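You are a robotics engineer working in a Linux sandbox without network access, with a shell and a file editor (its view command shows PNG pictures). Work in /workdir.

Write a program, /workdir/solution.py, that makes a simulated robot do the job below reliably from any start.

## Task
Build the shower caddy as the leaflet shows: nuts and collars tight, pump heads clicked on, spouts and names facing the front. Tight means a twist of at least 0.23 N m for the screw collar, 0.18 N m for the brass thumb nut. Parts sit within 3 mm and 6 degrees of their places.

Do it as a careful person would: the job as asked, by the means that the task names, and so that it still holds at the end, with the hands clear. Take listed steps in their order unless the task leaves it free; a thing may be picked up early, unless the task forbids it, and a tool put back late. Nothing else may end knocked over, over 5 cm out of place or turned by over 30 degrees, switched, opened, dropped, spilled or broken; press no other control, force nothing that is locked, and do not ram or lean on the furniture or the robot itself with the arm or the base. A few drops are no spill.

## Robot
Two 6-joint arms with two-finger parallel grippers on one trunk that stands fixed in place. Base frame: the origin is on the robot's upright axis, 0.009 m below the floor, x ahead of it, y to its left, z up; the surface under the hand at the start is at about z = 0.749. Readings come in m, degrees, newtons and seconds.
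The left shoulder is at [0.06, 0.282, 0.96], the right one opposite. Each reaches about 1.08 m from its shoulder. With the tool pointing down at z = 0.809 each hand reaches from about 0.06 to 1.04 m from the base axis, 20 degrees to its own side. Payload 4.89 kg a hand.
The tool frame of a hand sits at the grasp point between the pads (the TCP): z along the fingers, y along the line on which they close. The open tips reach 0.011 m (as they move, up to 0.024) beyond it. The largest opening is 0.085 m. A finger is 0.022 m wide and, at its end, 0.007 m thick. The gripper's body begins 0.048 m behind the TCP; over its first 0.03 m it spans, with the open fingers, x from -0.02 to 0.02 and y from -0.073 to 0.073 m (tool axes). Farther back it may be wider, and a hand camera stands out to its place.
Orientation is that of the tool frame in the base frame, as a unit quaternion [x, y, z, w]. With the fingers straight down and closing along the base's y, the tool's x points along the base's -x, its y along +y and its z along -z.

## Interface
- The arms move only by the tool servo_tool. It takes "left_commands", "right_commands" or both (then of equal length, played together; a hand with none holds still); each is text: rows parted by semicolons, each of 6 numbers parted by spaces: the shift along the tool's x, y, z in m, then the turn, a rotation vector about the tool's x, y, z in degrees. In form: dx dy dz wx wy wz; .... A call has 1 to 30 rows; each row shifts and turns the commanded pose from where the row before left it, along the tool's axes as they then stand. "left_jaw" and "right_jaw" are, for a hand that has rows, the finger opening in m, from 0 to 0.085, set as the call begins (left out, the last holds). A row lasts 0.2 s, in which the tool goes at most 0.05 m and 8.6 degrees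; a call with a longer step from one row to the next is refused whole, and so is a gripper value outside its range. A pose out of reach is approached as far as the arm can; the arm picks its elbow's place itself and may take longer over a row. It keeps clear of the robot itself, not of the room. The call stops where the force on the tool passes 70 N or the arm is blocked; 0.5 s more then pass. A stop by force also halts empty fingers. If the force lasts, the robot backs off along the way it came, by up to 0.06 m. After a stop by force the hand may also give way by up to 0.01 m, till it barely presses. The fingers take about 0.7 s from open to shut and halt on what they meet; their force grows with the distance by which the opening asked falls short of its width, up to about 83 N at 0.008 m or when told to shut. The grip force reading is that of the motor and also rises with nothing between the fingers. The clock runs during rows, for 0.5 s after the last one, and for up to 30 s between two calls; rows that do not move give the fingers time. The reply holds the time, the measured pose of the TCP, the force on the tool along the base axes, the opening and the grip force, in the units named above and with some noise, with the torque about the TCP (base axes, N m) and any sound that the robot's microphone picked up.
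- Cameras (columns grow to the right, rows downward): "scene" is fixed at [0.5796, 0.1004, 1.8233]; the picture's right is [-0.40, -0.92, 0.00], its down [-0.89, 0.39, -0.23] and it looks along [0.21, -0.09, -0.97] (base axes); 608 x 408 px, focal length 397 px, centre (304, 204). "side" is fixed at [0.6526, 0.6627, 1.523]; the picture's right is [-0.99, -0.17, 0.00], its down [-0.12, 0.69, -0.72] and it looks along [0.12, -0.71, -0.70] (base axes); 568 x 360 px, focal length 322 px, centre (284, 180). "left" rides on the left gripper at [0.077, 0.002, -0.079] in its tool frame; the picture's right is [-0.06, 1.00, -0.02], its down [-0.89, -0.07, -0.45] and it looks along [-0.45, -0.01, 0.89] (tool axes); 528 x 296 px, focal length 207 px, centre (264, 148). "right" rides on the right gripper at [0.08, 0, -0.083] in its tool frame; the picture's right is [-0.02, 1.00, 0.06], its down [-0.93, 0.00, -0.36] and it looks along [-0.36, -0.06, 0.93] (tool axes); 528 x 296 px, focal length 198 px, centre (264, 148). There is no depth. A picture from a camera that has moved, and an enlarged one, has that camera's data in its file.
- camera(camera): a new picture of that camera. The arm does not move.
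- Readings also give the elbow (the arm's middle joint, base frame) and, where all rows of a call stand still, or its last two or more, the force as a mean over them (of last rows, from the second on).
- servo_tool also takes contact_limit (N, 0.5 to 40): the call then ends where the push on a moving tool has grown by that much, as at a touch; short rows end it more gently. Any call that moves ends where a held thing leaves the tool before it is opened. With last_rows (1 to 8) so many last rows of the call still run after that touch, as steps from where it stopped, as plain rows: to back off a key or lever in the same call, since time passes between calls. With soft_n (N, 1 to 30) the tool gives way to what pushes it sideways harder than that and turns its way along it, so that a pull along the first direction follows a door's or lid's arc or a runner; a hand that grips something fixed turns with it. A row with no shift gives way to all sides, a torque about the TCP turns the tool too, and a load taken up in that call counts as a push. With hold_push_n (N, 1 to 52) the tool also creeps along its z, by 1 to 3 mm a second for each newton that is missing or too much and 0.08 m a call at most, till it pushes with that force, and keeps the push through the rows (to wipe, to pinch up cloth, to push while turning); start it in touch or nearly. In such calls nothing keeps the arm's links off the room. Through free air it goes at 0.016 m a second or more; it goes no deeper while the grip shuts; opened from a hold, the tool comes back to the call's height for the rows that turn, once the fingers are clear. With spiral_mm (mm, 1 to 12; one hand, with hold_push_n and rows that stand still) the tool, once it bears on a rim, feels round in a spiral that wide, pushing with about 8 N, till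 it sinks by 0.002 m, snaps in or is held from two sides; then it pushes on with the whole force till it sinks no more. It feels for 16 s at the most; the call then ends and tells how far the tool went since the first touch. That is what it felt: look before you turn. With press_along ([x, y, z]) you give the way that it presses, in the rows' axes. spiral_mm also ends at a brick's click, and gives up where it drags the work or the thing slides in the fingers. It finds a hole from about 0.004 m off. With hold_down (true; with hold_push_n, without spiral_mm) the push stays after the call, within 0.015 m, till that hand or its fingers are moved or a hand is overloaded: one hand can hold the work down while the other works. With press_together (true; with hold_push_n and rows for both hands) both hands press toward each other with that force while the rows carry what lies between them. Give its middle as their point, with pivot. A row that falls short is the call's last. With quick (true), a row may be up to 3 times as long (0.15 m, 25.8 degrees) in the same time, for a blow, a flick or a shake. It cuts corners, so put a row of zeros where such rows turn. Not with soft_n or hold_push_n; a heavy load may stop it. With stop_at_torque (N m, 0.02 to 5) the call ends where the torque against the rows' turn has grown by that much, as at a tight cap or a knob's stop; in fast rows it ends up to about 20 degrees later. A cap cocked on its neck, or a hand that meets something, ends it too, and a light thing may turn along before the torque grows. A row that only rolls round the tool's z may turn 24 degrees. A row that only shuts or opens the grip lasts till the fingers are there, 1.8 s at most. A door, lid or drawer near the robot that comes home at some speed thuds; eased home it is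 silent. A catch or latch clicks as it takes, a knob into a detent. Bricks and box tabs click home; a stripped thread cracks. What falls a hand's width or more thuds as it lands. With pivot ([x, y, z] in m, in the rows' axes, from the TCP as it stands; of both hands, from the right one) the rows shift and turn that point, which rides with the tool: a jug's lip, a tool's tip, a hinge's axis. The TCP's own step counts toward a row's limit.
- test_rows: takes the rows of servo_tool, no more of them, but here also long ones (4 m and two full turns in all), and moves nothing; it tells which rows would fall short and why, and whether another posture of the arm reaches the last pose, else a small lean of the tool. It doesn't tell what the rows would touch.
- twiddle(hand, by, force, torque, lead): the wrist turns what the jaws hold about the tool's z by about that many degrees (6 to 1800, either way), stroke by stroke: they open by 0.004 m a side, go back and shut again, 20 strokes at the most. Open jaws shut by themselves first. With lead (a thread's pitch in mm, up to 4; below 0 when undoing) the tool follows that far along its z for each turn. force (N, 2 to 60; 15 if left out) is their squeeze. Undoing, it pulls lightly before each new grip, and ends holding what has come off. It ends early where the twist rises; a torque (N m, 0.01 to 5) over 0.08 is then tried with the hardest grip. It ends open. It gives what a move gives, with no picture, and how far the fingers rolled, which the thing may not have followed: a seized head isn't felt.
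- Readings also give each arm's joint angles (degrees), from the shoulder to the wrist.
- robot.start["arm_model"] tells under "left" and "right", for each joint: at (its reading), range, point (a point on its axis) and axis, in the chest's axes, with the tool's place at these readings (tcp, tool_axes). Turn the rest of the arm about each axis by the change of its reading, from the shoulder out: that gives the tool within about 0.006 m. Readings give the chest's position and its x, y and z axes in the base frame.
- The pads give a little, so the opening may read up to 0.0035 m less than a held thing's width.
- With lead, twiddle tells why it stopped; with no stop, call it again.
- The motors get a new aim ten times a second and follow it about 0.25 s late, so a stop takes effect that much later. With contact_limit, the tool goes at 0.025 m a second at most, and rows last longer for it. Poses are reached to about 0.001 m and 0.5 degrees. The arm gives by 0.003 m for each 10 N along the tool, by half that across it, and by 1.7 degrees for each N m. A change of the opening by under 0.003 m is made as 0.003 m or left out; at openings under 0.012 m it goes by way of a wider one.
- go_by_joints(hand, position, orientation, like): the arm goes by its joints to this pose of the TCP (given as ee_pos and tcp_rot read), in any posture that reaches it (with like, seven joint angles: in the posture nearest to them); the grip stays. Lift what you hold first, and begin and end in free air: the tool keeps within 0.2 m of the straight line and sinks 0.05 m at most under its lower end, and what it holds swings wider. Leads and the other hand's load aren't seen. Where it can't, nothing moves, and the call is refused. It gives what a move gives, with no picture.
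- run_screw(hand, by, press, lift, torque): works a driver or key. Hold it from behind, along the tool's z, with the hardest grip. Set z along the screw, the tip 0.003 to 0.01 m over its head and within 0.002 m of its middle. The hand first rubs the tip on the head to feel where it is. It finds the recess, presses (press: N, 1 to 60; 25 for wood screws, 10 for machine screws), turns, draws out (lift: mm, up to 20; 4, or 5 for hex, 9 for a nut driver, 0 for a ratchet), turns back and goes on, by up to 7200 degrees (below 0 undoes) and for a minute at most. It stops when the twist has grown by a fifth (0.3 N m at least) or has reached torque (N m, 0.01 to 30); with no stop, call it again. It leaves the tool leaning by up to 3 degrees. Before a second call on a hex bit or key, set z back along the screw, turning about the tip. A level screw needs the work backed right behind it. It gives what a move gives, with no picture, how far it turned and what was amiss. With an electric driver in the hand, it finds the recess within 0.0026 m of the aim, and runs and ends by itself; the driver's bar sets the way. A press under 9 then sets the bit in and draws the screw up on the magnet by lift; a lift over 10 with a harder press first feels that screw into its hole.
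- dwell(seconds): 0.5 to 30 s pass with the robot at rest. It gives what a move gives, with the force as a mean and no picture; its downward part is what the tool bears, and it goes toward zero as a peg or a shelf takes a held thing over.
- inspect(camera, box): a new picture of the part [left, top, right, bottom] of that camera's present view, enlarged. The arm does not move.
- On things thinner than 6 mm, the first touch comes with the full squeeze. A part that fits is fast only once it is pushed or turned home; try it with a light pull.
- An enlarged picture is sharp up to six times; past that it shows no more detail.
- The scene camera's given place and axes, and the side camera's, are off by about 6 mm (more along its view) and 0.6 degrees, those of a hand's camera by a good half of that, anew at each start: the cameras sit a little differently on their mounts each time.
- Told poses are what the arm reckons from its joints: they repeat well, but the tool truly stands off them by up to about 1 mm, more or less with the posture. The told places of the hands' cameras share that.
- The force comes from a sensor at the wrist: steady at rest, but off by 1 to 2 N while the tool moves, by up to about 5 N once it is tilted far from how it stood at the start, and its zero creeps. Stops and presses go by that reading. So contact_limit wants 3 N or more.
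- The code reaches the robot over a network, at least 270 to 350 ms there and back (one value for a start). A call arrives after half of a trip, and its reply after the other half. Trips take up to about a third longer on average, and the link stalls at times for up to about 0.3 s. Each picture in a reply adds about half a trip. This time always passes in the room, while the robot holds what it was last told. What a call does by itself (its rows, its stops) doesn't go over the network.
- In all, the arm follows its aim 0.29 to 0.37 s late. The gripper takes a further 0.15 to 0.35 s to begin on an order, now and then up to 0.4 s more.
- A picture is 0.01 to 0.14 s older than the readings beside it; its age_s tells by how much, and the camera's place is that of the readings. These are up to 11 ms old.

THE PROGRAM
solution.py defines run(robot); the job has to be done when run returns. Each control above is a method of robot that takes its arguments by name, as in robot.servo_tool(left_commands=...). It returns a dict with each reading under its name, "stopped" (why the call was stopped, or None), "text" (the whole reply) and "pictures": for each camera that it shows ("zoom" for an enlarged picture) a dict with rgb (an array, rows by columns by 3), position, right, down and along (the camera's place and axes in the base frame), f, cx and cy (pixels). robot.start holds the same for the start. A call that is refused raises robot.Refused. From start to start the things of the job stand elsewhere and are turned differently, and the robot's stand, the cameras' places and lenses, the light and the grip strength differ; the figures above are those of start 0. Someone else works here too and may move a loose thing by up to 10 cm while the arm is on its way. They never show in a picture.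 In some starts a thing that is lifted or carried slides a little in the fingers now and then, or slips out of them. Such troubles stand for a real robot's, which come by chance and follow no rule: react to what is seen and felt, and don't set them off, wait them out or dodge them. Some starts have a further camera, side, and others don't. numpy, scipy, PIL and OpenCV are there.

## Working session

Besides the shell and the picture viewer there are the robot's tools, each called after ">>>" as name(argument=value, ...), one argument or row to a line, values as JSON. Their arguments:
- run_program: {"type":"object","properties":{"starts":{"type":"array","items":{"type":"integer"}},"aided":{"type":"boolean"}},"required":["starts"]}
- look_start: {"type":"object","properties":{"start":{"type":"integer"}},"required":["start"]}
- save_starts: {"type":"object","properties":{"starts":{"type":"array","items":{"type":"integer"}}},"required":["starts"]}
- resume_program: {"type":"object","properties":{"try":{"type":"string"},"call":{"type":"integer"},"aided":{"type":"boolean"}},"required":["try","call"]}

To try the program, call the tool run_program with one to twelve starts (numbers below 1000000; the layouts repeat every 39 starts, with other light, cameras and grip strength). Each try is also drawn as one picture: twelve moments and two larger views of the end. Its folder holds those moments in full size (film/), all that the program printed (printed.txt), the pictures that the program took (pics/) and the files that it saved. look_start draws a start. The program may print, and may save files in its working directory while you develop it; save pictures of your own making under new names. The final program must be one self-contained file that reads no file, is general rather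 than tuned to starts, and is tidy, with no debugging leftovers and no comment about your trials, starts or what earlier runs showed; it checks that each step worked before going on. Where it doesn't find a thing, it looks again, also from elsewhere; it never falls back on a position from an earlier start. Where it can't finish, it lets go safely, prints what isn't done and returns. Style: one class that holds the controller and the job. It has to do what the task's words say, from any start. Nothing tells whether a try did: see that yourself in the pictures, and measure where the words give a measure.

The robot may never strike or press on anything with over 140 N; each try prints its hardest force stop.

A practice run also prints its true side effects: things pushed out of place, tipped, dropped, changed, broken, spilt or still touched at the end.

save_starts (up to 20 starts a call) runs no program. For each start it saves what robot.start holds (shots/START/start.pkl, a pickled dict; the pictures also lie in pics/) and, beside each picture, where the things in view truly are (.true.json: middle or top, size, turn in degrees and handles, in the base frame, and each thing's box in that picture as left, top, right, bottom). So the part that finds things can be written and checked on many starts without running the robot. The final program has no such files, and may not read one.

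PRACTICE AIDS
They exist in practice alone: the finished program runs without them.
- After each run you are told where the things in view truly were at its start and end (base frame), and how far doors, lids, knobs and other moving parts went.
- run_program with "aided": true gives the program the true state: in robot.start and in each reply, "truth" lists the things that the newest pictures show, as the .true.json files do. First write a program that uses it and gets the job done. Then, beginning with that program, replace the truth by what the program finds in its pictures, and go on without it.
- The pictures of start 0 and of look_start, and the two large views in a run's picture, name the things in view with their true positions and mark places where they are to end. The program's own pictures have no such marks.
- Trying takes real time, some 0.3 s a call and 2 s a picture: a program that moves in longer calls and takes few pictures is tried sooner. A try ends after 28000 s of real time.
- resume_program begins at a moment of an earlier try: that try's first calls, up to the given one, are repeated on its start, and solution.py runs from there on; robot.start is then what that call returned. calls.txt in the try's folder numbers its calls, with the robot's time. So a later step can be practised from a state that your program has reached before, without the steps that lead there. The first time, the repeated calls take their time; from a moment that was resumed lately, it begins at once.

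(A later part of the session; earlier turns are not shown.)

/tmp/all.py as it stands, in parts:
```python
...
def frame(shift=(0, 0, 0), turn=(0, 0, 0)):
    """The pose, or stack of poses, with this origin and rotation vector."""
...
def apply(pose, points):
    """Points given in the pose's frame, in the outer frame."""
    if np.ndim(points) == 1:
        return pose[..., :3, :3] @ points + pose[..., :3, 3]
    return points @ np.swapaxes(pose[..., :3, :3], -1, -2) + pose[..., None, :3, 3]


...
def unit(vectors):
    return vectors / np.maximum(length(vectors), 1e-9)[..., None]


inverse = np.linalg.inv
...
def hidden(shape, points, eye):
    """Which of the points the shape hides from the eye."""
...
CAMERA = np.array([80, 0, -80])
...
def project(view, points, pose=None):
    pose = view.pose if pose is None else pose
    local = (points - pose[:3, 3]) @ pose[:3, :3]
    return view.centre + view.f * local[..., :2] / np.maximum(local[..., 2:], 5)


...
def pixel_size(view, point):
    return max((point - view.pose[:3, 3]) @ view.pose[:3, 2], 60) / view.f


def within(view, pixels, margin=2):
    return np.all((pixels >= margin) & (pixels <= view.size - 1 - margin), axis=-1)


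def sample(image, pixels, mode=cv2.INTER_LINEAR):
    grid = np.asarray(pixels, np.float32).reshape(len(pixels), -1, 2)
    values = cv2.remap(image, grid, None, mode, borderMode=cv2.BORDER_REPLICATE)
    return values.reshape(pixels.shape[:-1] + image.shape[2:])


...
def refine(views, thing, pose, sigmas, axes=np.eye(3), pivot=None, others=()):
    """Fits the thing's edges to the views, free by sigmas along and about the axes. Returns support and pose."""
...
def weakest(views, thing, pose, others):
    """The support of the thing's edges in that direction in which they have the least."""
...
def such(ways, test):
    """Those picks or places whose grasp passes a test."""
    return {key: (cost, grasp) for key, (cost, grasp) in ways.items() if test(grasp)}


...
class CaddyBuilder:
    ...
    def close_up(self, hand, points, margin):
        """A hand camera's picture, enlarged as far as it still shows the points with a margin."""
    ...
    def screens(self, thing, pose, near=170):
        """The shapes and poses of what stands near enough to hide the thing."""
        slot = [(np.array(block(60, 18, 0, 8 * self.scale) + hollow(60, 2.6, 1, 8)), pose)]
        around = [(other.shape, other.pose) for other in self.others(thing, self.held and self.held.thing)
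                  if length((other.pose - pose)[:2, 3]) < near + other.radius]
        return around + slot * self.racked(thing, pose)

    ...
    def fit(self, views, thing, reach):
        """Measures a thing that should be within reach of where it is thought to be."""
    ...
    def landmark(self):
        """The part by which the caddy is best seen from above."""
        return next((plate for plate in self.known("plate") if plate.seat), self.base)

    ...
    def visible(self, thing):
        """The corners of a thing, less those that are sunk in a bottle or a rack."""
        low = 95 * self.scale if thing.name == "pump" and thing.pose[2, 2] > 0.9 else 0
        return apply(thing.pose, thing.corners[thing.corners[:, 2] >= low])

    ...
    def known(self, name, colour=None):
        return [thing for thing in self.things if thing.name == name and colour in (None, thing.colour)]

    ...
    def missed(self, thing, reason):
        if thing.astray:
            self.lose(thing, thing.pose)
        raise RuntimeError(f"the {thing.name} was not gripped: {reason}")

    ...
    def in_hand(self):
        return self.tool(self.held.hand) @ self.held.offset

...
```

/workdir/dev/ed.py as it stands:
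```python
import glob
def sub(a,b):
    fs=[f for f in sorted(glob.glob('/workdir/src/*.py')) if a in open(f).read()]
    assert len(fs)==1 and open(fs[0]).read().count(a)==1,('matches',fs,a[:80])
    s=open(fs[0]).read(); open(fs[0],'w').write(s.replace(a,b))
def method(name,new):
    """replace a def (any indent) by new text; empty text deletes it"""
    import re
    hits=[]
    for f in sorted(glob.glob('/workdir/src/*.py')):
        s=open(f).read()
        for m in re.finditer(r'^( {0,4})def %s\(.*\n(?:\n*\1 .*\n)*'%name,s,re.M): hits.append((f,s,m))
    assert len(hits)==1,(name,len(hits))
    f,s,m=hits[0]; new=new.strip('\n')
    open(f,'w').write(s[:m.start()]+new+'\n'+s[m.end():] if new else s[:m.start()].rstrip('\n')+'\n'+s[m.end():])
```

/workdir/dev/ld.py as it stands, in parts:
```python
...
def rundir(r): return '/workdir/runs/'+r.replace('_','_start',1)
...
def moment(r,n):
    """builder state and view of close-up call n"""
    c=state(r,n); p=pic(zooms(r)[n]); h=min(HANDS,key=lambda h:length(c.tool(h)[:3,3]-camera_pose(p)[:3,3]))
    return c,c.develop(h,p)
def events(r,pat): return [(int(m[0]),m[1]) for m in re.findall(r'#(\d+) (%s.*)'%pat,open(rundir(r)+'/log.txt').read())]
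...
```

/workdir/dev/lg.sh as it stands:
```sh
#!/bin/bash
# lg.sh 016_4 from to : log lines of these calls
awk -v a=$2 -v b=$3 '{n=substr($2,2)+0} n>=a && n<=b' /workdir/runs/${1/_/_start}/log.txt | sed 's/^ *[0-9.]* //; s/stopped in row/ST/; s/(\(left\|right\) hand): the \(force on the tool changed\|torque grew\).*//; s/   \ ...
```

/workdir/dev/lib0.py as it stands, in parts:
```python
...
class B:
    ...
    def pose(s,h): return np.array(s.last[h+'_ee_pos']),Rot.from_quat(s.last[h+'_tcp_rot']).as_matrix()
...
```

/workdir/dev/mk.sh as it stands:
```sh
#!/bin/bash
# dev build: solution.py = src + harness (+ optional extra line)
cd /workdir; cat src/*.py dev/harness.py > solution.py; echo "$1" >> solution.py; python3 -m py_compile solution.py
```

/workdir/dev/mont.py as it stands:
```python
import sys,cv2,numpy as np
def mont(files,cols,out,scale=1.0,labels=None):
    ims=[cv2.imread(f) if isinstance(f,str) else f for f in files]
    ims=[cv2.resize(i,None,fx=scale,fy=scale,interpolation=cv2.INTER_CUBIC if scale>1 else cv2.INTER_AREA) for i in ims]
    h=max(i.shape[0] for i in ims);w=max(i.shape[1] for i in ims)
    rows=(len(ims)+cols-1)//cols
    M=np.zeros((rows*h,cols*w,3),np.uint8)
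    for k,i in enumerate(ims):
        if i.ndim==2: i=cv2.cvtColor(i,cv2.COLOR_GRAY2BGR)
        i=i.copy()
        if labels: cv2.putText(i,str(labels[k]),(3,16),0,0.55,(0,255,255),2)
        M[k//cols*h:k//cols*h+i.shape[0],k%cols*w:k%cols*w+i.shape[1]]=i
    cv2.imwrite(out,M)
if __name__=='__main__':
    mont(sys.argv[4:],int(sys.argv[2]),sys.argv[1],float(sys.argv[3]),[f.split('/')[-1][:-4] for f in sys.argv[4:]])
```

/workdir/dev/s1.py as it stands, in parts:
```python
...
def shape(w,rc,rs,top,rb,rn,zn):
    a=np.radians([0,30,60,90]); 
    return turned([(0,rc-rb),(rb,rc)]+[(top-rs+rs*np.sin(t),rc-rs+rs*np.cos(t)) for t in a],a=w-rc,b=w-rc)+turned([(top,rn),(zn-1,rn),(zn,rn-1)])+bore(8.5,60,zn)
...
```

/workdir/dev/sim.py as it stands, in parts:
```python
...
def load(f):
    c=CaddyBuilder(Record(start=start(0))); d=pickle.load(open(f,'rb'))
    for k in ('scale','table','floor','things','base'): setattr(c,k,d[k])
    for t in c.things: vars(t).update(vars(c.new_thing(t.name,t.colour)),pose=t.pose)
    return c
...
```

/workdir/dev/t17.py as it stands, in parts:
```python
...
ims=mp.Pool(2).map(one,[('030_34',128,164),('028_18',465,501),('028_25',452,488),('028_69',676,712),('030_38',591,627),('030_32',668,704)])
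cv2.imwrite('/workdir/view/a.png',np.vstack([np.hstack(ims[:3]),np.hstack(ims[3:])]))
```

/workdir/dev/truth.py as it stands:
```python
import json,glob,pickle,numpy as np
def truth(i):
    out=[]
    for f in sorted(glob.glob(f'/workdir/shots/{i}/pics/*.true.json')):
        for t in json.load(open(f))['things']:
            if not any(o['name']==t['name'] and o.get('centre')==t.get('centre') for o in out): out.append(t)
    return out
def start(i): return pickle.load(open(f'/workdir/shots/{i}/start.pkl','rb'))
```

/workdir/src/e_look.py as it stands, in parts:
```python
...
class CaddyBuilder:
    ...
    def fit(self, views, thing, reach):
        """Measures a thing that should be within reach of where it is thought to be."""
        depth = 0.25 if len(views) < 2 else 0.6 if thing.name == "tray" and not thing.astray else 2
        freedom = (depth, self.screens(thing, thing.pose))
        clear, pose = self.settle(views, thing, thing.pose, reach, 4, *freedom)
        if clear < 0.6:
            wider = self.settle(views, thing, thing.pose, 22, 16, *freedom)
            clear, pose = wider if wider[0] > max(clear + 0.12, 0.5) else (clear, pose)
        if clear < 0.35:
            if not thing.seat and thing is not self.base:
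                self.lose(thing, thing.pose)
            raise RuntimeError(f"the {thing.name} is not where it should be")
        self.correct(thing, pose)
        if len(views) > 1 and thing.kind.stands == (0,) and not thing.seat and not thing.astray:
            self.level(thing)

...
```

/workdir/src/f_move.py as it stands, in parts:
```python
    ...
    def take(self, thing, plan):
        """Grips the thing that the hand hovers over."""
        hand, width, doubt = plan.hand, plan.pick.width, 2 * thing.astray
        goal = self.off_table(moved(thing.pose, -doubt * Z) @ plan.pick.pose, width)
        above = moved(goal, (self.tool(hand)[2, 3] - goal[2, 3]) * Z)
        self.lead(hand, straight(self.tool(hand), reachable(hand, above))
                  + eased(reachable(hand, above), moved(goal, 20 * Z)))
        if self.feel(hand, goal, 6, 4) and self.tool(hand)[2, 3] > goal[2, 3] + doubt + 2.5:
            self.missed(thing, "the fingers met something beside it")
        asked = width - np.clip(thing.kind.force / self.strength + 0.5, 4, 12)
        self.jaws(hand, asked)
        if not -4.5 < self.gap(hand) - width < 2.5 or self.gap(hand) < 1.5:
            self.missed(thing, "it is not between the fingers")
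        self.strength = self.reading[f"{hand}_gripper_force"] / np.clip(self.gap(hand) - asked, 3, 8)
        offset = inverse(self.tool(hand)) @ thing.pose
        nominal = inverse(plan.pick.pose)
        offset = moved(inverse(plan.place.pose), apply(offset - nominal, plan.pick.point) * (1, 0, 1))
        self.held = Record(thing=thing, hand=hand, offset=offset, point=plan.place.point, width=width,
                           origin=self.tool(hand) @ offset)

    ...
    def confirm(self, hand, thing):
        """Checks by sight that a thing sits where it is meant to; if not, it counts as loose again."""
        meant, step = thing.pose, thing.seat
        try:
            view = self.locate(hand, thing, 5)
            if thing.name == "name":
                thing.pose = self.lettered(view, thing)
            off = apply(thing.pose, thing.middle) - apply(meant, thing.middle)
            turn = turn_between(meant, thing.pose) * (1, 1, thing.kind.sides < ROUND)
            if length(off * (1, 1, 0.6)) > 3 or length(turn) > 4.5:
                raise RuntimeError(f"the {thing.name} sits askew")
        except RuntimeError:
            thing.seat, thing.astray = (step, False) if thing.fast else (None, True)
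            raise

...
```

```bash
cd /workdir/dev; cat > t18.py <<'EOF'
from sim import *
R=pickle.load(open('/tmp/grips.pkl','rb'))
def one(a):
    o=[]
    for n in (a[2]-2,a[2]):
        c,v=moment(a[1],n); t=c.held.thing; row=[]
        for s in (0,-10,10,-30,30,-70,70):
            P=c.in_hand()@frame(s*X); sc=c.screens(t,P); cl,Q=refine([v],t,P,(.7,.7,.4,.5,.5,1),others=sc); row.append(weakest([v],t,Q,sc))
        o.append(' '.join('%3.0f'%(100*x) for x in row))
    return a[0],a[1],*o
for r in mp.Pool(2).map(one,sorted(a for a in R if a[0] in ('tray','plate'))): print(*r,sep=' | ')
def two(r):
    n=[n for n,e in events(r,'fit tray') if n>events(r,'grip tray')[0][0]][0]; c,v=moment(r,n); v0=moment(r,n-2)[1]; t=c.known('tray')[0]; row=[]
    for s in (0,-10,10,-30,30,-70,70):
        P=t.pose@frame(s*X); sc=c.screens(t,P); cl,Q=refine([v0,v],t,P,(1,1,.4,.1,.1,1),others=sc); row.append('%3.0f/%2.0f'%(100*cl,100*weakest([v0,v],t,Q,sc)))
    return r,*row
for r in mp.Pool(2).map(two,sorted({a[1] for a in R})): print(*r)
EOF
python3 t18.py
```

```text
plate | 030_24 |  81   2  -0   8   6  48  52 |  89  24  -3   7   1  54  64
plate | 030_28 |  78  13  -6 -10   7 -26  15 |  82  30   6  -6  11  11  35
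plate | 030_32 |  85   7   3   0  -5  23  11 |  83   5   5   0  -8  27  22
plate | 030_35 |  72  -9   6  -5  -3  68  29 |  85  13   5  -6  -2  81  37
plate | 030_38 |  75  -9  -3  10   1  22 -14 |  79   5   9   8   1  18  23
plate | 033_31 |  78  12  36   8  14  57  42 |  72  27  26   7  11  51  48
plate | 033_37 |  62   9  13   4   7  41  18 |  72  13  10   2   7  51  32
plate | 033_78 |  77 -18   3   2 -10  49  33 |  85  -0  10   2 -10  73  44
plate | 033_79 |  56  -5 -12  -8   5  20  42 |  72   6  10  -9   4  27  58
plate | 033_81 |  83  12  18  -5  -3  18  14 |  80  11  18  -1   1  26  28
plate | 033_82 |  75   2   5  -4   3  27  45 |  82  11  13  -4  -2  32  56
plate | 033_83 |  71  11  27   7  13  33  14 |  70  20  17   9   4  28  13
tray | 030_24 |  71  32   9 -28   3 -28 -26 |  70  31  17 -27   5 -27 -26
tray | 030_28 |  74  16  53   4 -18 -45 -30 |  73  22  16  -0 -17 -40 -31
tray | 030_32 |  81   2  17   2  -9 -20 -37 |  85  -6  13  -5   0 -23 -36
tray | 030_34 |  81   8  13   1  -9  -6 -24 |  82  21  14   6  -6  -6 -26
tray | 030_35 |  86   1  17   1  -0 -19 -43 |  84   3  15   3  -1 -15 -42
tray | 030_38 |  51  -9  52 -17 -15  -8 -23 |  52  -9  52 -18 -17 -13 -25
tray | 033_31 |  31 -16   1 -32 -34 -39 -30 |  29 -17   2 -27 -32 -38 -34
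tray | 033_37 |  87 -14 -18 -23 -31 -44 -27 |  89   5 -17 -19 -29 -42 -32
tray | 033_78 |  73   5  13 -26  -7  -2 -36 |  71   1  18 -26  -3  -4 -36
tray | 033_79 |  74  -6  29  -6   5 -21 -25 |  80   6  21 -11  -7 -25 -33
tray | 033_80 | -33 -34 -25 -26 -26 -25  -4 | -34 -36 -23 -30 -24 -32  -7
tray | 033_80 |  69  59  26   8   6 -18 -19 |  54  57  12   5   0 -23 -31
tray | 033_81 |  89   2  15  -4 -14 -30 -39 |  86  -8  18  -8 -17 -34 -46
tray | 033_82 |  76   5  10 -31  -2 -23 -33 |  74   4   4 -32  -1 -25 -32
tray | 033_83 |  64   4  26  -6   7 -31 -22 |  63   3  21  -7   8 -29 -22
030_24  85/80  75/ 8  76/35  64/-14  70/-3  63/-20  67/-15
030_28  89/81  81/28  75/ 5  77/-6  66/-17  73/-32  61/-33
030_32  94/83  82/37  77/17  67/-26  74/-27  60/-35  70/-34
030_34  86/82  71/ 6  77/35  62/-12  73/-6  61/-17  68/-13
030_35  91/85  77/-6  81/44  68/-23  75/ 4  66/-29  70/-32
030_38  84/81  69/-16  78/30  64/-21  73/-11  65/-17  68/-22
033_31  92/82  82/34  74/-5  77/-15  65/-21  73/-31  62/-38
033_37  91/79  80/27  79/ 0  75/-26  72/-24  69/-48  72/-32
033_78  89/82  75/-6  82/38  69/-10  78/ 6  68/-19  73/-18
033_79  87/82  71/ 9  77/26  62/-20  73/-11  60/-25  69/-23
033_80  65/-7  65/-0  68/-23  61/-31  60/-27  54/-31  69/-16
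033_81  95/86  79/20  78/16  67/-20  76/-21  60/-30  74/-22
033_82  91/85  78/-4  82/27  73/-20  79/ 3  73/-34  73/-35
033_83  87/74  77/27  77/23  74/-7  67/ 3  69/-21  56/-28
```

```bash
cd /workdir/dev; cat > p26.py <<'EOF'
from ed import *
sub('''        if clear < 0.35:
            if not thing.seat and thing is not self.base:
''','''        shifted = (thing.name in self.LONG and thing is not self.landmark()
                   and weakest(views, thing, pose, self.screens(thing, pose)) < 0.15)
        if clear < 0.35 or shifted:
            if not thing.seat and thing is not self.base:
''')
sub('''    PARK = ''','''    LONG = ("tray", "plate")
    PARK = ''')
sub('''            self.missed(thing, "the fingers met something beside it")
''','''            self.missed(thing, "the fingers met something beside it")
        if thing.name in self.LONG:
            self.fit([self.close_up(hand, self.visible(thing), 5)], thing, 3)
''')
EOF
python3 p26.py; for r in 033_37 033_81; do n=$(grep -m1 "STEP name" ../runs/${r/_/_start}/log.txt | sed -E 's/.*#([0-9]+) .*/\1/'); ./lg.sh $r $n 9999 150 | grep -E "STEP|grip|SEEK|fit name|fit base|!!!|HOVER|STOP" | sed -E 's/real.*//; s/ at \[.*cost/ c/' | head -48; echo; done
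```

```text
#528 == STEP name green [-70. -58.1 6. ] 
#532 fit name green 0.81 [737.1 -298.8 744. ] h90.2 t0.0 moved [0.8 0.1 -0.9] [0. -0. 0.] [532, 530]
#532 HOVER name green [737.1 -298.8 744. ] h90.2 t0.0 right tilt 35 closing 0 0 c 28
#536 fit name green 0.63 [737.1 -298.7 744.1] h90.1 t0.0 moved [-0.1 0.2 0.2] [-0. -0. -0.1] [536, 534]
#544 grip name 0.64 foot [-0.1 -0.4 0.1] [0. 0. -0.]
#544 fit base light 0.69 [856. 62.6 737.5] h-92.4 t0.0 moved [0.7 -1.4 -2.3] [-0. -0. 0.1] [544, 542]
#546 SEEK True [-0.4 0.3 1.2] [-0. 0.4 -0.1]
#551 fit name green 0.63 [799.9 136.2 744.4] h-92.3 t0.1 moved [-0.4 0.4 0.8] [-0. -0.1 0.1] [549, 551]
#551 == STEP name orange [0. -58.1 6. ] 
#556 fit name orange 0.84 [736.7 -382.6 744.9] h90.0 t0.0 moved [-0.2 0.4 0.6] [-0. -0. -0.1] [556, 554]
#556 HOVER name orange [736.7 -382.6 744.9] h90.0 t0.0 right tilt 40 closing 0 0 c 43
#560 fit name orange 0.86 [737. -382.8 744.5] h90.9 t0.0 moved [0.3 -0.2 -0.4] [0. 0. 0.9] [560, 558]
#568 grip name 0.83 foot [-0.8 -0.2 -0.7] [-0.4 -1.1 0.5]
#568 fit base light 0.84 [856.6 62.5 739. ] h-92.4 t0.0 moved [0.6 -0.1 1.6] [0. -0. 0.1] [568, 566]
#571 SEEK True [-0.3 0.1 0.4] [0.2 -0.2 -0.1]
#576 fit name orange 0.78 [797.8 65. 745.1] h-92.3 t0.0 moved [-0.1 0.1 0. ] [-0. -0. 0.1] [574, 576]
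#576 !!! insert RuntimeError('the name sits askew')
#611 == STEP name orange [0. -58.1 6. ] 
#611 STOP [636. -14.2 740.5] h180.0 t90.0
#611 HOVER name orange [797.8 65. 773.5] h-80.9 t180.0 left tilt 45 closing 180 180 c 67
#615 fit name orange 0.77 [797.8 65.8 773.8] h-86.8 t175.6 moved [1.1 0.9 0.4] [0. -4.4 0.4] [615, 613]
#620 grip name 0.85 foot [-0.4 -0.3 -0.5] [0. -0.1 -0.2]
#624 STOP [648. 0. 738.5] h-30.0 t0.0
#624 HOVER name orange [636. -14.2 740.5] h180.0 t90.0 left tilt -40 closing 180 180 c 62
#628 fit name orange 0.80 [636.8 -15.3 740.1] h-179.8 t89.6 moved [0.8 -1.2 -0.4] [0.4 0.1 0. ] [628, 626]
#633 grip name 0.40 foot [-0.1 0. 0.2] [-0.3 0.5 0.3]
#637 HOVER name orange [648. 0. 738.5] h-30.0 t0.0 right tilt -15 closing 180 180 c 17
#642 fit name orange 0.90 [650. 0.2 737.5] h-29.9 t0.1 moved [2. 0.1 -1. ] [0.1 -0. 0.1] [642, 640]
#649 grip name 0.79 foot [-0.9 -0.2 0. ] [0. 0.1 0. ]
#649 fit base light 0.68 [855.8 62.2 739.3] h-92.4 t0.0 moved [1.1 -2.9 0.3] [-0. 0. 0.2] [649, 647]
#661 SEEK True [1.4 -0. 0.5] [0.2 -0.2 0.1]
#666 fit name orange 0.81 [797.3 64.7 744.8] h-92.3 t0.1 moved [0.2 0. -0.7] [-0. 0. 0.1] [664, 666]
#666 !!! insert RuntimeError('the name sits askew')
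#700 == STEP name orange [0. -58.1 6. ] 
#700 STOP [648. 0. 738.7] h180.0 t0.0
#700 HOVER name orange [797.3 64.7 744.8] h87.7 t0.1 right tilt -15 closing 0 0 c 13
#704 fit name orange 0.77 [796.4 64.5 745.4] h87.3 t1.4 moved [-0.6 -0.1 0.6] [-0.3 1.3 -0.4] [704, 702]
#709 grip name 0.73 foot [-0.4 -0. 0.4] [-0. 0.1 -0.1]
#713 HOVER name orange [648. 0. 738.7] h180.0 t0.0 left tilt -20 closing 180 180 c 20
#718 fit name orange 0.80 [648.2 1.7 738.3] h-179.6 t0.1 moved [0.2 1.7 -0.5] [-0.1 0. 0.4] [718, 716]
#725 grip name 0.80 foot [-1.1 -0.1 0.4] [0.1 -0.6 0.3]
#725 fit base light 0.78 [856.3 63.8 739.7] h-92.4 t0.1 moved [1.2 -1.3 0.3] [0. 0. 0.4] [725, 723]
#727 SEEK True [0.9 -0.7 -0.2] [0.1 -0.6 0. ]
#732 fit name orange 0.47 [797.1 66.1 745.4] h-92.2 t0.0 moved [-0.5 -0.2 -0.4] [0. -0. 0.2] [730, 732]
#732 !!! insert RuntimeError('the name sits askew')
#766 == STEP name orange [0. -58.1 6. ] 
#766 STOP [648.3 79.1 741. ] h120.0 t90.0
#766 HOVER name orange [797.1 66.1 773.7] h-3.9 t180.0 left tilt 45 closing 0 0 c 67

#524 == STEP name green [-70. -58.1 6. ] 
#528 fit name green 0.79 [769.9 -394.1 743.7] h89.4 t0.0 moved [0.4 -0.2 0.1] [-0. 0. 0.1] [528, 526]
#528 HOVER name green [769.9 -394.1 743.7] h89.4 t0.0 right tilt 35 closing 0 0 c 30
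#532 fit name green 0.73 [769.7 -393.9 743.8] h89.4 t0.1 moved [-0.2 0.2 0.1] [-0. -0. -0.1] [532, 530]
#540 grip name 0.44 foot [-0.1 0. -0. ] [-0.1 -0.2 0.1]
#540 fit base light 0.82 [796.3 -76.3 737.9] h-82.8 t0.0 moved [-1. 0.8 -0.3] [-0. -0. -0.1] [540, 538]
#571 SEEK False [-1.7 0.3 9.8] [0.3 0.4 0.4]
#575 grip name 0.45 foot [-0.1 -0.1 0. ] [0. -0.3 -0. ]
#575 fit base light 0.86 [796.4 -76.3 737. ] h-82.7 t0.0 moved [0.1 -0. -0.9] [-0. -0. 0.] [575, 573]
#606 SEEK False [-0.7 -0.6 11.5] [0.3 0.4 0.4]
#610 grip name 0.48 foot [-0.1 -0.1 0. ] [0. -0.1 -0. ]
#610 fit base light 0.83 [796.3 -76.2 737.9] h-82.7 t0.1 moved [-0.1 0.1 0.9] [0. -0. 0.] [610, 608]
#641 SEEK False [-1.5 -0.1 10.5] [-0.1 0.2 0.2]
#641 !!! insert RuntimeError('the name does not go in')
#644 grip name 0.70 foot [0. -0.2 0.2] [-0. 0.3 0. ]
#646 SEEK True [-0.2 0.5 -0.3] [0. 0.1 0.2]
#682 == STEP name green [-70. -58.1 6. ] 
#682 HOVER name green [769.6 -393.4 743.8] h89.5 t0.2 right tilt 35 closing 0 0 c 29
#686 fit name green 0.71 [769.7 -392.2 742.8] h89.6 t0.2 moved [0.1 1.2 -0.9] [-0. -0. 0.2] [686, 684]
#694 grip name 0.62 foot [-1.1 -0.3 -0.7] [0. -2.4 -0. ]
#694 fit base light 0.80 [796.3 -76.1 737.2] h-82.7 t0.1 moved [-1.3 1.1 -0.7] [-0. -0. 0.] [694, 692]
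#725 SEEK False [-2.3 -0.7 10.1] [-0.1 -0.1 -0.2]
#729 grip name 0.69 foot [-0. -0.2 -0. ] [0. -0.1 0. ]
#729 fit base light 0.84 [796.5 -76.3 737.4] h-82.7 t0.1 moved [0.1 -0.3 0.2] [-0. -0. -0.] [729, 727]
#747 SEEK True [-2.1 -0.4 1.3] [0.3 -0.4 -0.3]
#752 fit name green 0.81 [734.7 -19.3 744.3] h-82.8 t0.1 moved [-0. -0.6 1.5] [0. -0. -0.1] [750, 752]
#752 !!! insert RuntimeError('the name sits askew')
#787 == STEP name green [-70. -58.1 6. ] 
#787 STOP [672. -48. 737.5] h180.0 t0.0
#787 HOVER name green [734.7 -19.3 744.3] h97.2 t0.1 right tilt -15 closing 0 0 c 9
#791 fit name green 0.76 [733.8 -20.2 744.3] h96.1 t3.9 moved [-0. -0.7 -0.1] [-1.4 3.8 -1.1] [791, 789]
#796 grip name 0.81 foot [-2. 0.4 0.4] [0.1 -4.1 0.2]
#800 HOVER name green [672. -48. 737.5] h180.0 t0.0 left tilt -20 closing 180 180 c 12
#805 fit name green 0.82 [672.6 -49.7 737.4] h-179.3 t0.0 moved [0.6 -1.7 -0.1] [-0. -0. 0.7] [805, 803]
#812 grip name 0.67 foot [-0.8 0.1 0.4] [0.1 -0.5 0.5]
#812 fit base light 0.81 [797. -78.5 738.9] h-82.7 t0.1 moved [-0.7 -1.3 1.5] [-0. 0. -0.1] [812, 810]
#814 SEEK True [0.3 -0.3 -0.5] [-0.4 0.2 0.2]
#819 fit name green 0.79 [735.4 -21.3 743.7] h-82.5 t0.1 moved [0.2 -0.4 -0.6] [0. -0. 0.2] [817, 819]
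#819 !!! insert RuntimeError('the name sits askew')
#853 == STEP name green [-70. -58.1 6. ] 
#853 STOP [672. -48. 737.9] h180.0 t0.0
#853 HOVER name green [735.4 -21.3 743.7] h97.5 t0.1 right tilt -20 closing 0 0 c 12
#857 fit name green 0.80 [734.5 -21.2 744.7] h96.9 t0.4 moved [-0.7 0.2 1. ] [-0.3 0.4 -0.6] [857, 855]
#862 grip name 0.79 foot [-0.9 0.1 0.5] [-0.2 -1. -0.8]
#866 HOVER name green [672. -48. 737.9] h180.0 t0.0 left tilt -20 closing 180 180 c 12
#871 fit name green 0.82 [672.5 -49.1 737.8] h-179.8 t0.0 moved [0.5 -1.1 -0.2] [-0. -0. 0.2] [871, 869]
#878 grip name 0.66 foot [-1. 0. 0.5] [-0. -0.9 0. ]
#878 fit base light 0.79 [797.2 -78.8 738.9] h-82.7 t0.1 moved [-0.4 -1.4 0. ] [-0. 0. -0.1] [878, 876]
```

```bash
cd /workdir/dev; cat > t19.py <<'EOF'
from sim import *
def one(r):
    out=[]; L=open(rundir(r)+'/log.txt').read().split('\n')
    for i,l in enumerate(L):
        if ' NAME ' not in l: continue
        m=re.search(r'fit name (\w+) \S+ \[([^]]*)\] h(\S+) t(\S+).*\[(\d+), (\d+)\]$',L[i-1])
        if not m: continue
        ns=[int(m[5]),int(m[6])]; c,_=moment(r,max(ns)); vs=[moment(r,n)[1] for n in ns]; t=c.known('name',m[1])[0]
        try: c.fit(vs,t,10)
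        except RuntimeError: continue
        fs=[]
        for view in vs:
            eye=apply(inverse(t.pose), view.pose[:3, 3]); facing=np.sign(eye[1])
            face = np.mgrid[-26:26:0.25, :1, 0:28:0.25].T[:, 0] + 2 * facing * Y
            pts=apply(t.pose, c.scale * face); px=project(view,pts); vis=within(view,px).ravel()
            for sh,pl in [*view.blockers,*c.screens(t,t.pose)]:
                b=inverse(pl); vis&=~hidden(sh,apply(b,pts.reshape(-1,3)),apply(b,view.pose[:3,3]))
            fs.append(dict(light=sample(view.light,px),vis=vis.reshape(face.shape[:2]),eye=eye-t.middle,facing=facing,ps=pixel_size(view,apply(t.pose,t.middle))))
        out.append(dict(r=r,n=max(ns),col=m[1],seat=bool(t.seat),fs=fs,res=l.split('NAME')[1]))
    return out
rs=[d.split('/')[-1].replace('_start','_') for d in sorted(glob.glob('/workdir/runs/03[03]_*')+glob.glob('/workdir/runs/028_*'))]
R=sum(mp.Pool(2).map(one,rs),[]); pickle.dump(R,open('/tmp/faces.pkl','wb')); print(len(R))
EOF
python3 t19.py; cat > t20.py <<'EOF'
from ld import *
R=pickle.load(open('/tmp/faces.pkl','rb'))
def old(f):
    tones=np.log(f['light'][42:88:2,20:188].sum(-1)+.003); s=abs(ndimage.gaussian_filter(tones, (2, 1)) - ndimage.gaussian_filter(tones, (2, 10))).mean(1); return s.max(),10.5+.5*s.argmax()
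def tile(a,k):
    f=a['fs'][k]; im=(255*f['light'][::-1,:,::-1]**.45).clip(0,255).astype('u1').copy(); im[~f['vis'][::-1]]//=2
    cv2.putText(im,'%s:%d %.3f z%.0f'%(a['r'][1:],a['n'],*old(f)),(2,11),0,.42,(0,0,0),1); return im
S=[a for a in R if a['r'] in ('033_37','033_81')]
T=[np.hstack([tile(a,0),tile(a,1),np.zeros((112,6,3),'u1')]) for a in S]; T+=[0*T[0]]*(-len(T)%3)
cv2.imwrite('/workdir/view/a.png',np.vstack([np.hstack(T[i:i+3]) for i in range(0,len(T),3)]))
print(np.histogram([old(a['fs'][0])[0] for a in R],[0,.01,.02,.03,.04,.05,.06,.07,.08,.1,.15,.2,1])[0])
EOF
python3 t20.py
```

```text
128
[26 19  1  0  0  0  0  0  2  1  5 74]
```

View /workdir/view/a.png

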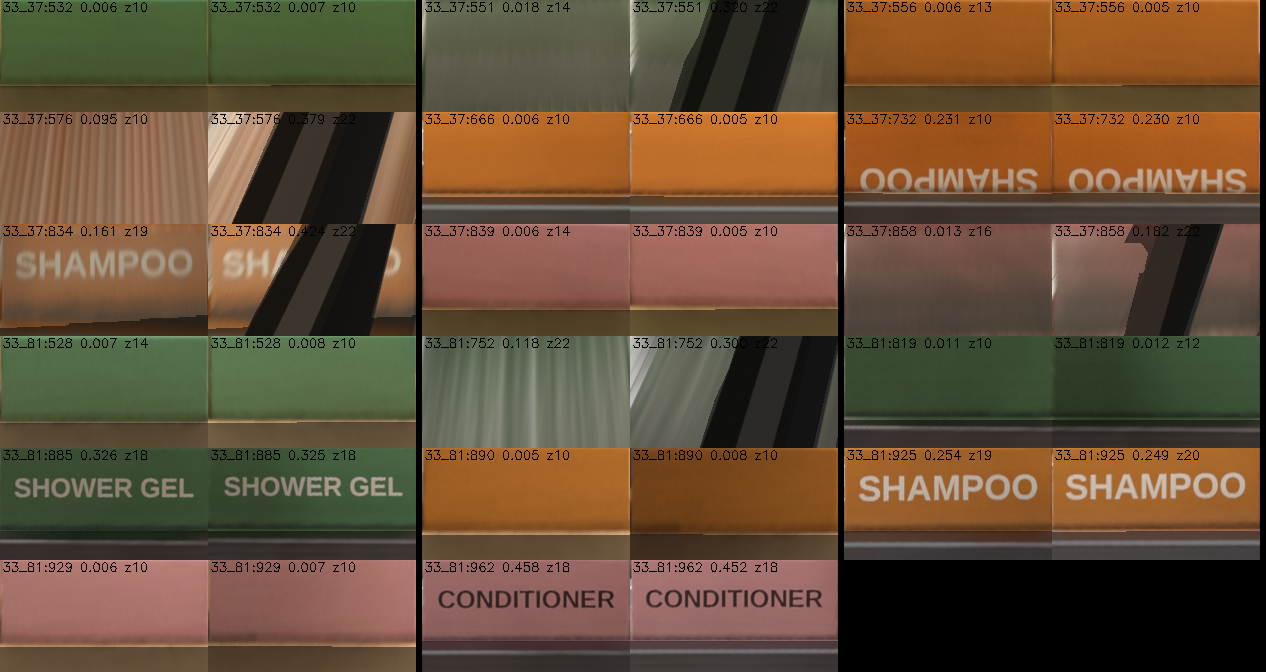

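```bash
cd /workdir/dev; cat > p27.py <<'EOF'
from ed import *
sub('''            if thing.name == "name":
                places = such(places, lambda grasp: unit(apply(grasp.pose, CAMERA))[2] > 0.48) or places
''','''            if thing.name == "name":
                # The camera has to see the plate's face, and best from well above.
                places = such(places, lambda grasp: abs(unit(apply(grasp.pose, CAMERA))[1]) > 0.38)
                places = such(places, lambda grasp: unit(apply(grasp.pose, CAMERA))[2] > 0.48) or places
''')
EOF
python3 p27.py; ls looks | tr '\n' ' '; python3 sim.py looks/c{37,3,23,31}.pkl | sed -E 's/ (tra|bot|pla|nut|pum|col|hea):\S+//g; s/ ~\S+//g'; ./lg.sh 033_81 541 571 120 | head -24
```

```text
c1.pkl c10.pkl c11.pkl c12.pkl c13.pkl c14.pkl c15.pkl c16.pkl c17.pkl c18.pkl c19.pkl c2.pkl c21.pkl c23.pkl c24.pkl c25.pkl c29.pkl c3.pkl c30.pkl c33.pkl c36.pkl c4.pkl c47.pkl c48.pkl c49.pkl c5.pkl c6.pkl c69.pkl c7.pkl c8.pkl c9.pkl #541 r 1 [729.2 -19.9 798.2] F [1.5 0.3 0.6] T -0.12 0.27 -0.04 gap 48.3 40 e94 s-166
#542 r 6 conta=4 [729.6 -20.3 794.9] F [1.6 -0.1 0.7] T -0.11 0.23 -0.04 gap 48.3 39 e94 s-166 ST 5 
#542 feel True [0.1 -1. 8.6]
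#543 r 5 conta=8 [729.6 -20.4 794.9] F [1.5 -0.6 -0.1] T -0.01 0.21 0.02 gap 48.3 40 e94 s-166 ST 5 
#543 feel True [0. -0.1 8.6]
#544 r 2 [730. -18.4 796.6] F [1.6 0.4 -0.4] T -0.13 0.19 -0.06 gap 48.3 40 e94 s-166
#545 r 6 conta=4 [729.9 -18.1 795.9] F [1.8 0.6 0.5] T -0.14 0.25 -0.08 gap 48.3 40 e94 s-166 ST 4 
#545 feel True [0.1 1.1 9.6]
#546 r 5 conta=8 [729.8 -18.1 795.8] F [1.9 0.7 0.7] T -0.16 0.27 -0.08 gap 48.3 40 e94 s-166 ST 4 
#546 feel True [-0.1 0. 9.5]
#547 r 2 [729.3 -19.2 798.1] F [1.3 0. 0.6] T -0.09 0.24 -0.04 gap 48.3 39 e94 s-166
#548 r 6 conta=4 [729.3 -19.9 795.4] F [1.1 -0.8 0.7] T -0.09 0.19 -0.03 gap 48.3 40 e94 s-167 ST 4 
#548 feel True [-0.2 -0.6 9.1]
#549 r 5 conta=8 [729.4 -20.5 794.6] F [1.2 -1.5 0.7] T -0.14 0.24 -0.03 gap 48.3 40 e94 s-167 ST 4 
#549 feel True [0.1 -0.6 8.3]
#550 r 2 [729.2 -19. 797.3] F [0.8 -0.1 0.4] T -0.08 0.17 -0.04 gap 48.3 40 e94 s-166
#551 r 6 conta=4 [729.2 -18.9 795.8] F [1.1 1. 1.6] T -0.19 0.26 -0.1 gap 48.3 40 e94 s-166 ST 4 
#551 feel True [-0.3 0.4 9.5]
#552 r 5 conta=8 [729.2 -18.8 795.9] F [1.2 0.4 1.1] T -0.14 0.24 -0.06 gap 48.3 40 e94 s-166 ST 4 
#552 feel True [0. 0.1 9.6]
#553 r 2 [730.3 -18.8 798.1] F [1.5 0.1 0.7] T -0.11 0.26 -0.04 gap 48.3 40 e94 s-166
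#554 r 6 conta=4 [730.4 -19.9 795.1] F [0.7 0. 1. ] T -0.17 0.18 -0.08 gap 48.3 40 e94 s-166 ST 4 
#554 feel True [-0. -0.8 8.8]
#555 r 5 conta=8 [730.4 -19.8 795.1] F [1.4 -0.1 1.1] T -0.1 0.23 -0.04 gap 48.3 40 e94 s-166 ST 5 multiprocessing.pool.RemoteTraceback: 
"""
Traceback (most recent call last):
  File "/workdir/dev/sim.py", line 39, in dry
    c=load(f); R=c.robot=Fake(c); o=R.out; t0=time.process_time(); c.station_both(*c.PARK); stub(c,o)
  File "/workdir/dev/sim.py", line 20, in load
    c=CaddyBuilder(Record(start=start(0))); d=pickle.load(open(f,'rb'))
                                                          ~~~~^^^^^^^^
FileNotFoundError: [Errno 2] No such file or directory: 'looks/c37.pkl'
"""

The above exception was the direct cause of the following exception:

Traceback (most recent call last):
  File "/workdir/dev/sim.py", line 51, in <module>
    for r in mp.Pool(2).imap(dry,sys.argv[1:]): print(r,flush=True)
             ~~~~~~~~~~~~~~~^^^^^^^^^^^^^^^^^^
FileNotFoundError: [Errno 2] No such file or directory: 'looks/c37.pkl'
```

```bash
cd /workdir/dev; for r in 033_start37 033_start31 033_start78 030_start28 030_start32 030_start34 030_start35 030_start38; do cp ../runs/$r/ov/first.pkl looks/c${r#*start}.pkl; done; python3 sim.py looks/c{37,3,23,31,21,25,33,10}.pkl | sed -E 's/ (tra|bot|pla|nut|pum|col|hea):\S+//g; s/ ~\S+//g'
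```

```text
37 t541 cpu21 (902,62,-92) HAUL[-10, -25]^0(852,60,-92) (852,60,-92) nam:r0(30) nam:r-15(8) nam:r-20(19) nam:r-20(19)
3 t641 cpu34 (865,-190,59) bas:r0(4) (796,-80,-90) nam:r0(39) nam:r-20(11) nam:r-15(31) nam:l-20(21) nam:r-20(21)
23 t536 cpu20 (967,-117,-82) HAUL[-30, -30]^0(924,-120,-89) (924,-120,-89) nam:r0(30) nam:r-15(8) nam:r-15(17) nam:r-15(17)
31 t521 cpu22 (891,30,-86) HAUL[-10, -15]^0(828,0,-86) (828,0,-86) nam:r-15(8) nam:r0(30) nam:r-20(19) nam:r-20(27)
21 t752 cpu85 (1006,101,92) HAUL[-20, -35]^0(940,260,92) bas:l0(23) HAUL[-5, -40]^42(700,180,-90) (700,180,-90) nam:r-20(15) nam:r0(6) nam:l-20(32) nam:r0(3) nam:l-20(19)
25 t614 cpu31 (957,161,-92) HAUL[-20, -45]^42(692,140,-83) (692,140,-83) nam:r0(30) nam:r-20(10) nam:r-25(22) nam:r0(2) nam:r-25(24)
33 t540 cpu24 (952,-9,-97) HAUL[-30, -20]^43(716,180,-90) (716,180,-90) nam:r50(66) nam:r-15(8) nam:r-20(20) nam:r-20(19)
10 t562 cpu26 (928,-199,-90) HAUL[-45, -10]^0(820,-100,-90) (820,-100,-90) nam:r-20(14) nam:r-20(19) nam:r0(8) nam:r-25(29)
```

```bash
cd /workdir/dev; sed -i '/^CaddyBuilder.TRIES = 4/d' harness.py; ./mk.sh
```

```text
(no output)
```

>>> run_program(
  starts=[85,89,90,91,92,93,94,95,98,99,100,101],
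)

```text
start 85: the program did not end by itself; ended at 190 s after 96 calls; force stops 0; side effects: none; picture: runs/034_start85/film.png
truly, at the start (base frame, m): caddy base middle [0.902, 0.039, 0.802], turned -109.0 degrees; green caddy bottle middle [0.889, 0.33, 0.798], turned -98.0 degrees; dip tube pump middle [0.934, -0.211, 0.816], turned -130.0 degrees; green name plate middle [0.758, -0.369, 0.759], turned 87.0 degrees; orange caddy bottle middle [0.939, 0.421, 0.798], turned -24.0 degrees; dip tube pump middle [0.896, -0.248, 0.816], turned -91.0 degrees; orange name plate middle [0.761, -0.29, 0.759], turned 87.0 degrees; pink caddy bottle middle [0.755, 0.548, 0.798], turned 84.0 degrees; dip tube pump middle [0.858, -0.284, 0.816], turned -127.0 degrees; pink name plate middle [0.765, -0.211, 0.759], turned 87.0 degrees; lock plate middle [0.737, 0.033, 0.755], turned 77.0 degrees; white drip tray middle [0.659, 0.022, 0.748], turned -86.0 degrees; screw collar middle [0.813, 0.289, 0.747], turned -63.0 degrees; pump head middle [0.78, 0.21, 0.749], turned -88.0 degrees; screw collar middle [0.88, 0.386, 0.747], turned -119.0 degrees; pump head middle [0.628, 0.346, 0.749], turned -104.0 degrees
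truly, at the end (base frame, m): caddy base middle [0.869, -0.02, 0.802], turned -97.0 degrees; green caddy bottle middle [0.889, 0.33, 0.798], turned -98.0 degrees; dip tube pump middle [0.934, -0.211, 0.816], turned -130.0 degrees; orange caddy bottle middle [0.939, 0.421, 0.798], turned -24.0 degrees; dip tube pump middle [0.896, -0.248, 0.816], turned -91.0 degrees; orange name plate middle [0.761, -0.29, 0.759], turned 87.0 degrees; pink caddy bottle middle [0.755, 0.548, 0.798], turned 84.0 degrees; dip tube pump middle [0.858, -0.284, 0.816], turned -127.0 degrees; pink name plate middle [0.765, -0.211, 0.759], turned 87.0 degrees; lock plate middle [0.737, 0.033, 0.755], turned 77.0 degrees; white drip tray middle [0.845, -0.016, 0.758], turned -98.0 degrees; screw collar middle [0.813, 0.289, 0.747], turned -63.0 degrees; pump head middle [0.78, 0.21, 0.749], turned -88.0 degrees; screw collar middle [0.88, 0.386, 0.747], turned -119.0 degrees; pump head middle [0.628, 0.346, 0.749], turned -104.0 degrees; screw collar middle [0.798, 0.419, 0.747], turned -113.0 degrees
Mishap: the tray has slipped out of the fingers

start 89: the simulator could not run this start; take another

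start 90: the simulator could not run this start; take another

start 91: the simulator could not run this start; take another

start 92: the simulator could not run this start; take another

start 93: the simulator could not run this start; take another

start 94: the program ran to its end; ended at 1301 s after 672 calls; force stops 0; side effects: none; picture: runs/034_start94/film.png
truly, at the start (base frame, m): caddy base middle [0.892, 0.145, 0.805], turned -89.0 degrees; green caddy bottle middle [0.754, 0.608, 0.801], turned 31.0 degrees; dip tube pump middle [0.925, -0.152, 0.821], turned 25.0 degrees; green name plate middle [0.835, -0.103, 0.756], turned -96.0 degrees; orange caddy bottle middle [0.88, 0.529, 0.801], turned 6.0 degrees; dip tube pump middle [0.94, -0.209, 0.821], turned 2.0 degrees; orange name plate middle [0.826, -0.192, 0.756], turned 84.0 degrees; pink caddy bottle middle [0.9, 0.428, 0.801], turned -58.0 degrees; dip tube pump middle [0.955, -0.266, 0.821], turned -146.0 degrees; pink name plate middle [0.816, -0.281, 0.756], turned -96.0 degrees; lock plate middle [0.737, 0.1, 0.75], turned -78.0 degrees; white drip tray middle [0.663, 0.095, 0.744], turned -81.0 degrees; screw collar middle [0.748, -0.139, 0.743], turned -106.0 degrees; pump head middle [0.781, 0.449, 0.745], turned 23.0 degrees; screw collar middle [0.701, 0.278, 0.743], turned 108.0 degrees; pump head middle [0.749, 0.326, 0.745], turned 119.0 degrees
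truly, at the end (base frame, m): caddy base middle [0.872, 0.121, 0.805], turned -83.0 degrees; green caddy bottle middle [0.893, 0.201, 0.809], turned 7.0 degrees; dip tube pump middle [0.925, -0.152, 0.821], turned 25.0 degrees; green name plate middle [0.835, -0.103, 0.756], turned -96.0 degrees; orange caddy bottle middle [0.902, 0.125, 0.809], turned 7.0 degrees; dip tube pump middle [0.94, -0.209, 0.821], turned 2.0 degrees; orange name plate middle [0.826, -0.192, 0.756], turned 84.0 degrees; pink caddy bottle middle [0.911, 0.05, 0.809], turned -84.0 degrees; dip tube pump middle [0.955, -0.266, 0.821], turned -146.0 degrees; pink name plate middle [0.816, -0.281, 0.756], turned -96.0 degrees; lock plate middle [0.902, 0.125, 0.852], turned -83.0 degrees; white drip tray middle [0.845, 0.119, 0.752], turned -83.0 degrees; screw collar middle [0.748, -0.139, 0.743], turned -106.0 degrees; pump head middle [0.781, 0.449, 0.745], turned 23.0 degrees; screw collar middle [0.701, 0.278, 0.743], turned 108.0 degrees; pump head middle [0.749, 0.326, 0.745], turned 119.0 degrees
Mishap: the tray is not where it should be
Mishap: the bottle does not go in
Mishap: the plate has slipped out of the fingers
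Mishap: the nut has slipped out of the fingers
Mishap: no hand can get at the nut
Mishap: no hand can get at the nut
Mishap: no hand can get at the nut
Mishap: no hand can get at the nut
Mishap: no hand can get at the nut
Not done: nut, pump, pump, pump, collar, collar, collar, head, head, head, green name, orange name, pink name

start 95: the simulator could not run this start; take another

start 98: the simulator could not run this start; take another

start 99: the simulator could not run this start; take another

start 100: the simulator could not run this start; take another

start 101: the simulator could not run this start; take another
```

```bash
cd /workdir/dev; ls -d ../runs/034*; df -h /workdir | tail -1; du -sh ../runs; free -g | head -2; tail -3 ../runs/034_start85/log.txt | cut -c1-160; cat ../runs/034_start85/printed.txt; for d in ../runs/034*; do echo $d $(wc -l < $d/log.txt); done; ./lg.sh 034_85 44 70 150 | grep -v left_=0.085
```

```text
../runs/034_start100
../runs/034_start101
../runs/034_start85
../runs/034_start89
../runs/034_start90
../runs/034_start91
../runs/034_start92
../runs/034_start93
../runs/034_start94
../runs/034_start95
../runs/034_start98
../runs/034_start99
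/dev/vda        252G  8.8G   73G  11% /
6.6G	../runs
               total        used        free      shared  buff/cache   available
Mem:               3           0           3           0           0           3
 186.6 #93   . r 23 right=0.085 [789.4 -78.2 914.5] F [ 0.  -1.4 -0.7] T 0.2 -0.04 0.05 gap 85.2 0 e67 s16
 189.0 #95   . r 4 [846.6 -17.4 913.1] F [ 1.  -1.6 -0.9] T 0.22 0.12 0.05 gap 85.2 0 e44 s19
 189.0 #96 EXAM tray [846.9 -17.8 748.3] h81.8 t1.0 -> tray 0.58 [846.7 -16.8 747.2] h83.7 t5.3 [96, 94]
Mishap: the tray has slipped out of the fingers
../runs/034_start100 495
../runs/034_start101 684
../runs/034_start85 45
../runs/034_start89 518
../runs/034_start90 552
../runs/034_start91 603
../runs/034_start92 484
../runs/034_start93 537
../runs/034_start94 547
../runs/034_start95 452
../runs/034_start98 537
../runs/034_start99 555
#44 FOLLOW [-1.1 1.6 -0. ] [0. -0. -0.1]
#44 BASE [866.9 -18.4 739.8] h-97.1 t0.0 -> None
#44 == STEP tray None [0. -25.1 6. ] real 280 cpu 49
#44 HOVER tray light [657.7 22.9 740.2] h94.3 t0.0 right tilt -5 closing 90 270 at [0. 0. 15.3] cost 5
#45 l 25 [419. 598.6 1099.8] F [0.2 0.2 0.6] T -0.02 0.03 -0.01 gap 41.6 0 e110 s-46
#46 r 25 right=0.0483 [601.9 -44.3 870. ] F [-0.3 0.4 0.4] T -0.05 -0.05 0.0 gap 48.4 0 e94 s-73
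#48 r 4 [658.3 21.9 872.7] F [-0.7 0.4 -0.9] T -0.04 -0.12 0.0 gap 48.4 0 e77 s-70
#49 fit tray light 0.91 [659.2 22.1 739.9] h94.4 t0.0 moved [1.5 -0.8 -0.3] [0. -0. 0.] [49, 47]
#50 r 5 [659.3 20.4 795.6] F [-0.4 -0.6 -0.3] T 0.1 -0.07 0.0 gap 48.4 0 e81 s-70
#51 r 5 conta=6 [659.9 20.3 776.8] F [-0.2 0.6 -0.2] T -0.09 -0.02 0.01 gap 48.4 0 e81 s-70
#51 feel False [0.6 0. 0.4]
#52 fit tray light 0.90 [659.2 22. 740.1] h94.5 t0.0 moved [0. -0.2 0.1] [0. 0. 0.1] [52]
#53 r 1 right=0.0298 [660. 20.4 778.4] F [0.7 0.1 2. ] T -0.03 0.0 0.02 gap 34.5 32 e81 s-70
#54 r 11 [782.6 -10.6 797. ] F [-0.7 0.1 -0.1] T -0.02 -0.11 0.0 gap 34.5 32 e59 s-64
#56 r 4 [843.4 -17. 798.9] F [-0.1 0.2 -0.6] T -0.04 -0.02 -0.02 gap 34.5 32 e42 s-66
#57 grip tray 0.85 foot [-0.1 0.6 -0.1] [-0. -0.4 0.3]
#57 fit base light 0.71 [869.3 -20.5 741. ] h-96.9 t0.0 moved [2.4 -2.1 1.2] [-0. 0. 0.2] [57, 55]
#58 r 1 [843.3 -16.9 799. ] F [-0.2 0.3 0.2] T -0.06 -0.04 -0.01 gap 29.3 0 e42 s-66 ST 1 (right hand): the held thing left the tool; the commanded po
#58 !!! seek RuntimeError('the tray has slipped out of the fingers')
#59 r 1 right=0.0383 [843.2 -16.9 799.3] F [0.2 0. -0.7] T -0.02 0.01 -0.01 gap 38.4 0 e42 s-66
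#60 r 3 [843.3 -17.1 829.3] F [-0.2 -0.3 -0.4] T 0.04 -0.03 -0.02 gap 38.4 0 e40 s-66
```

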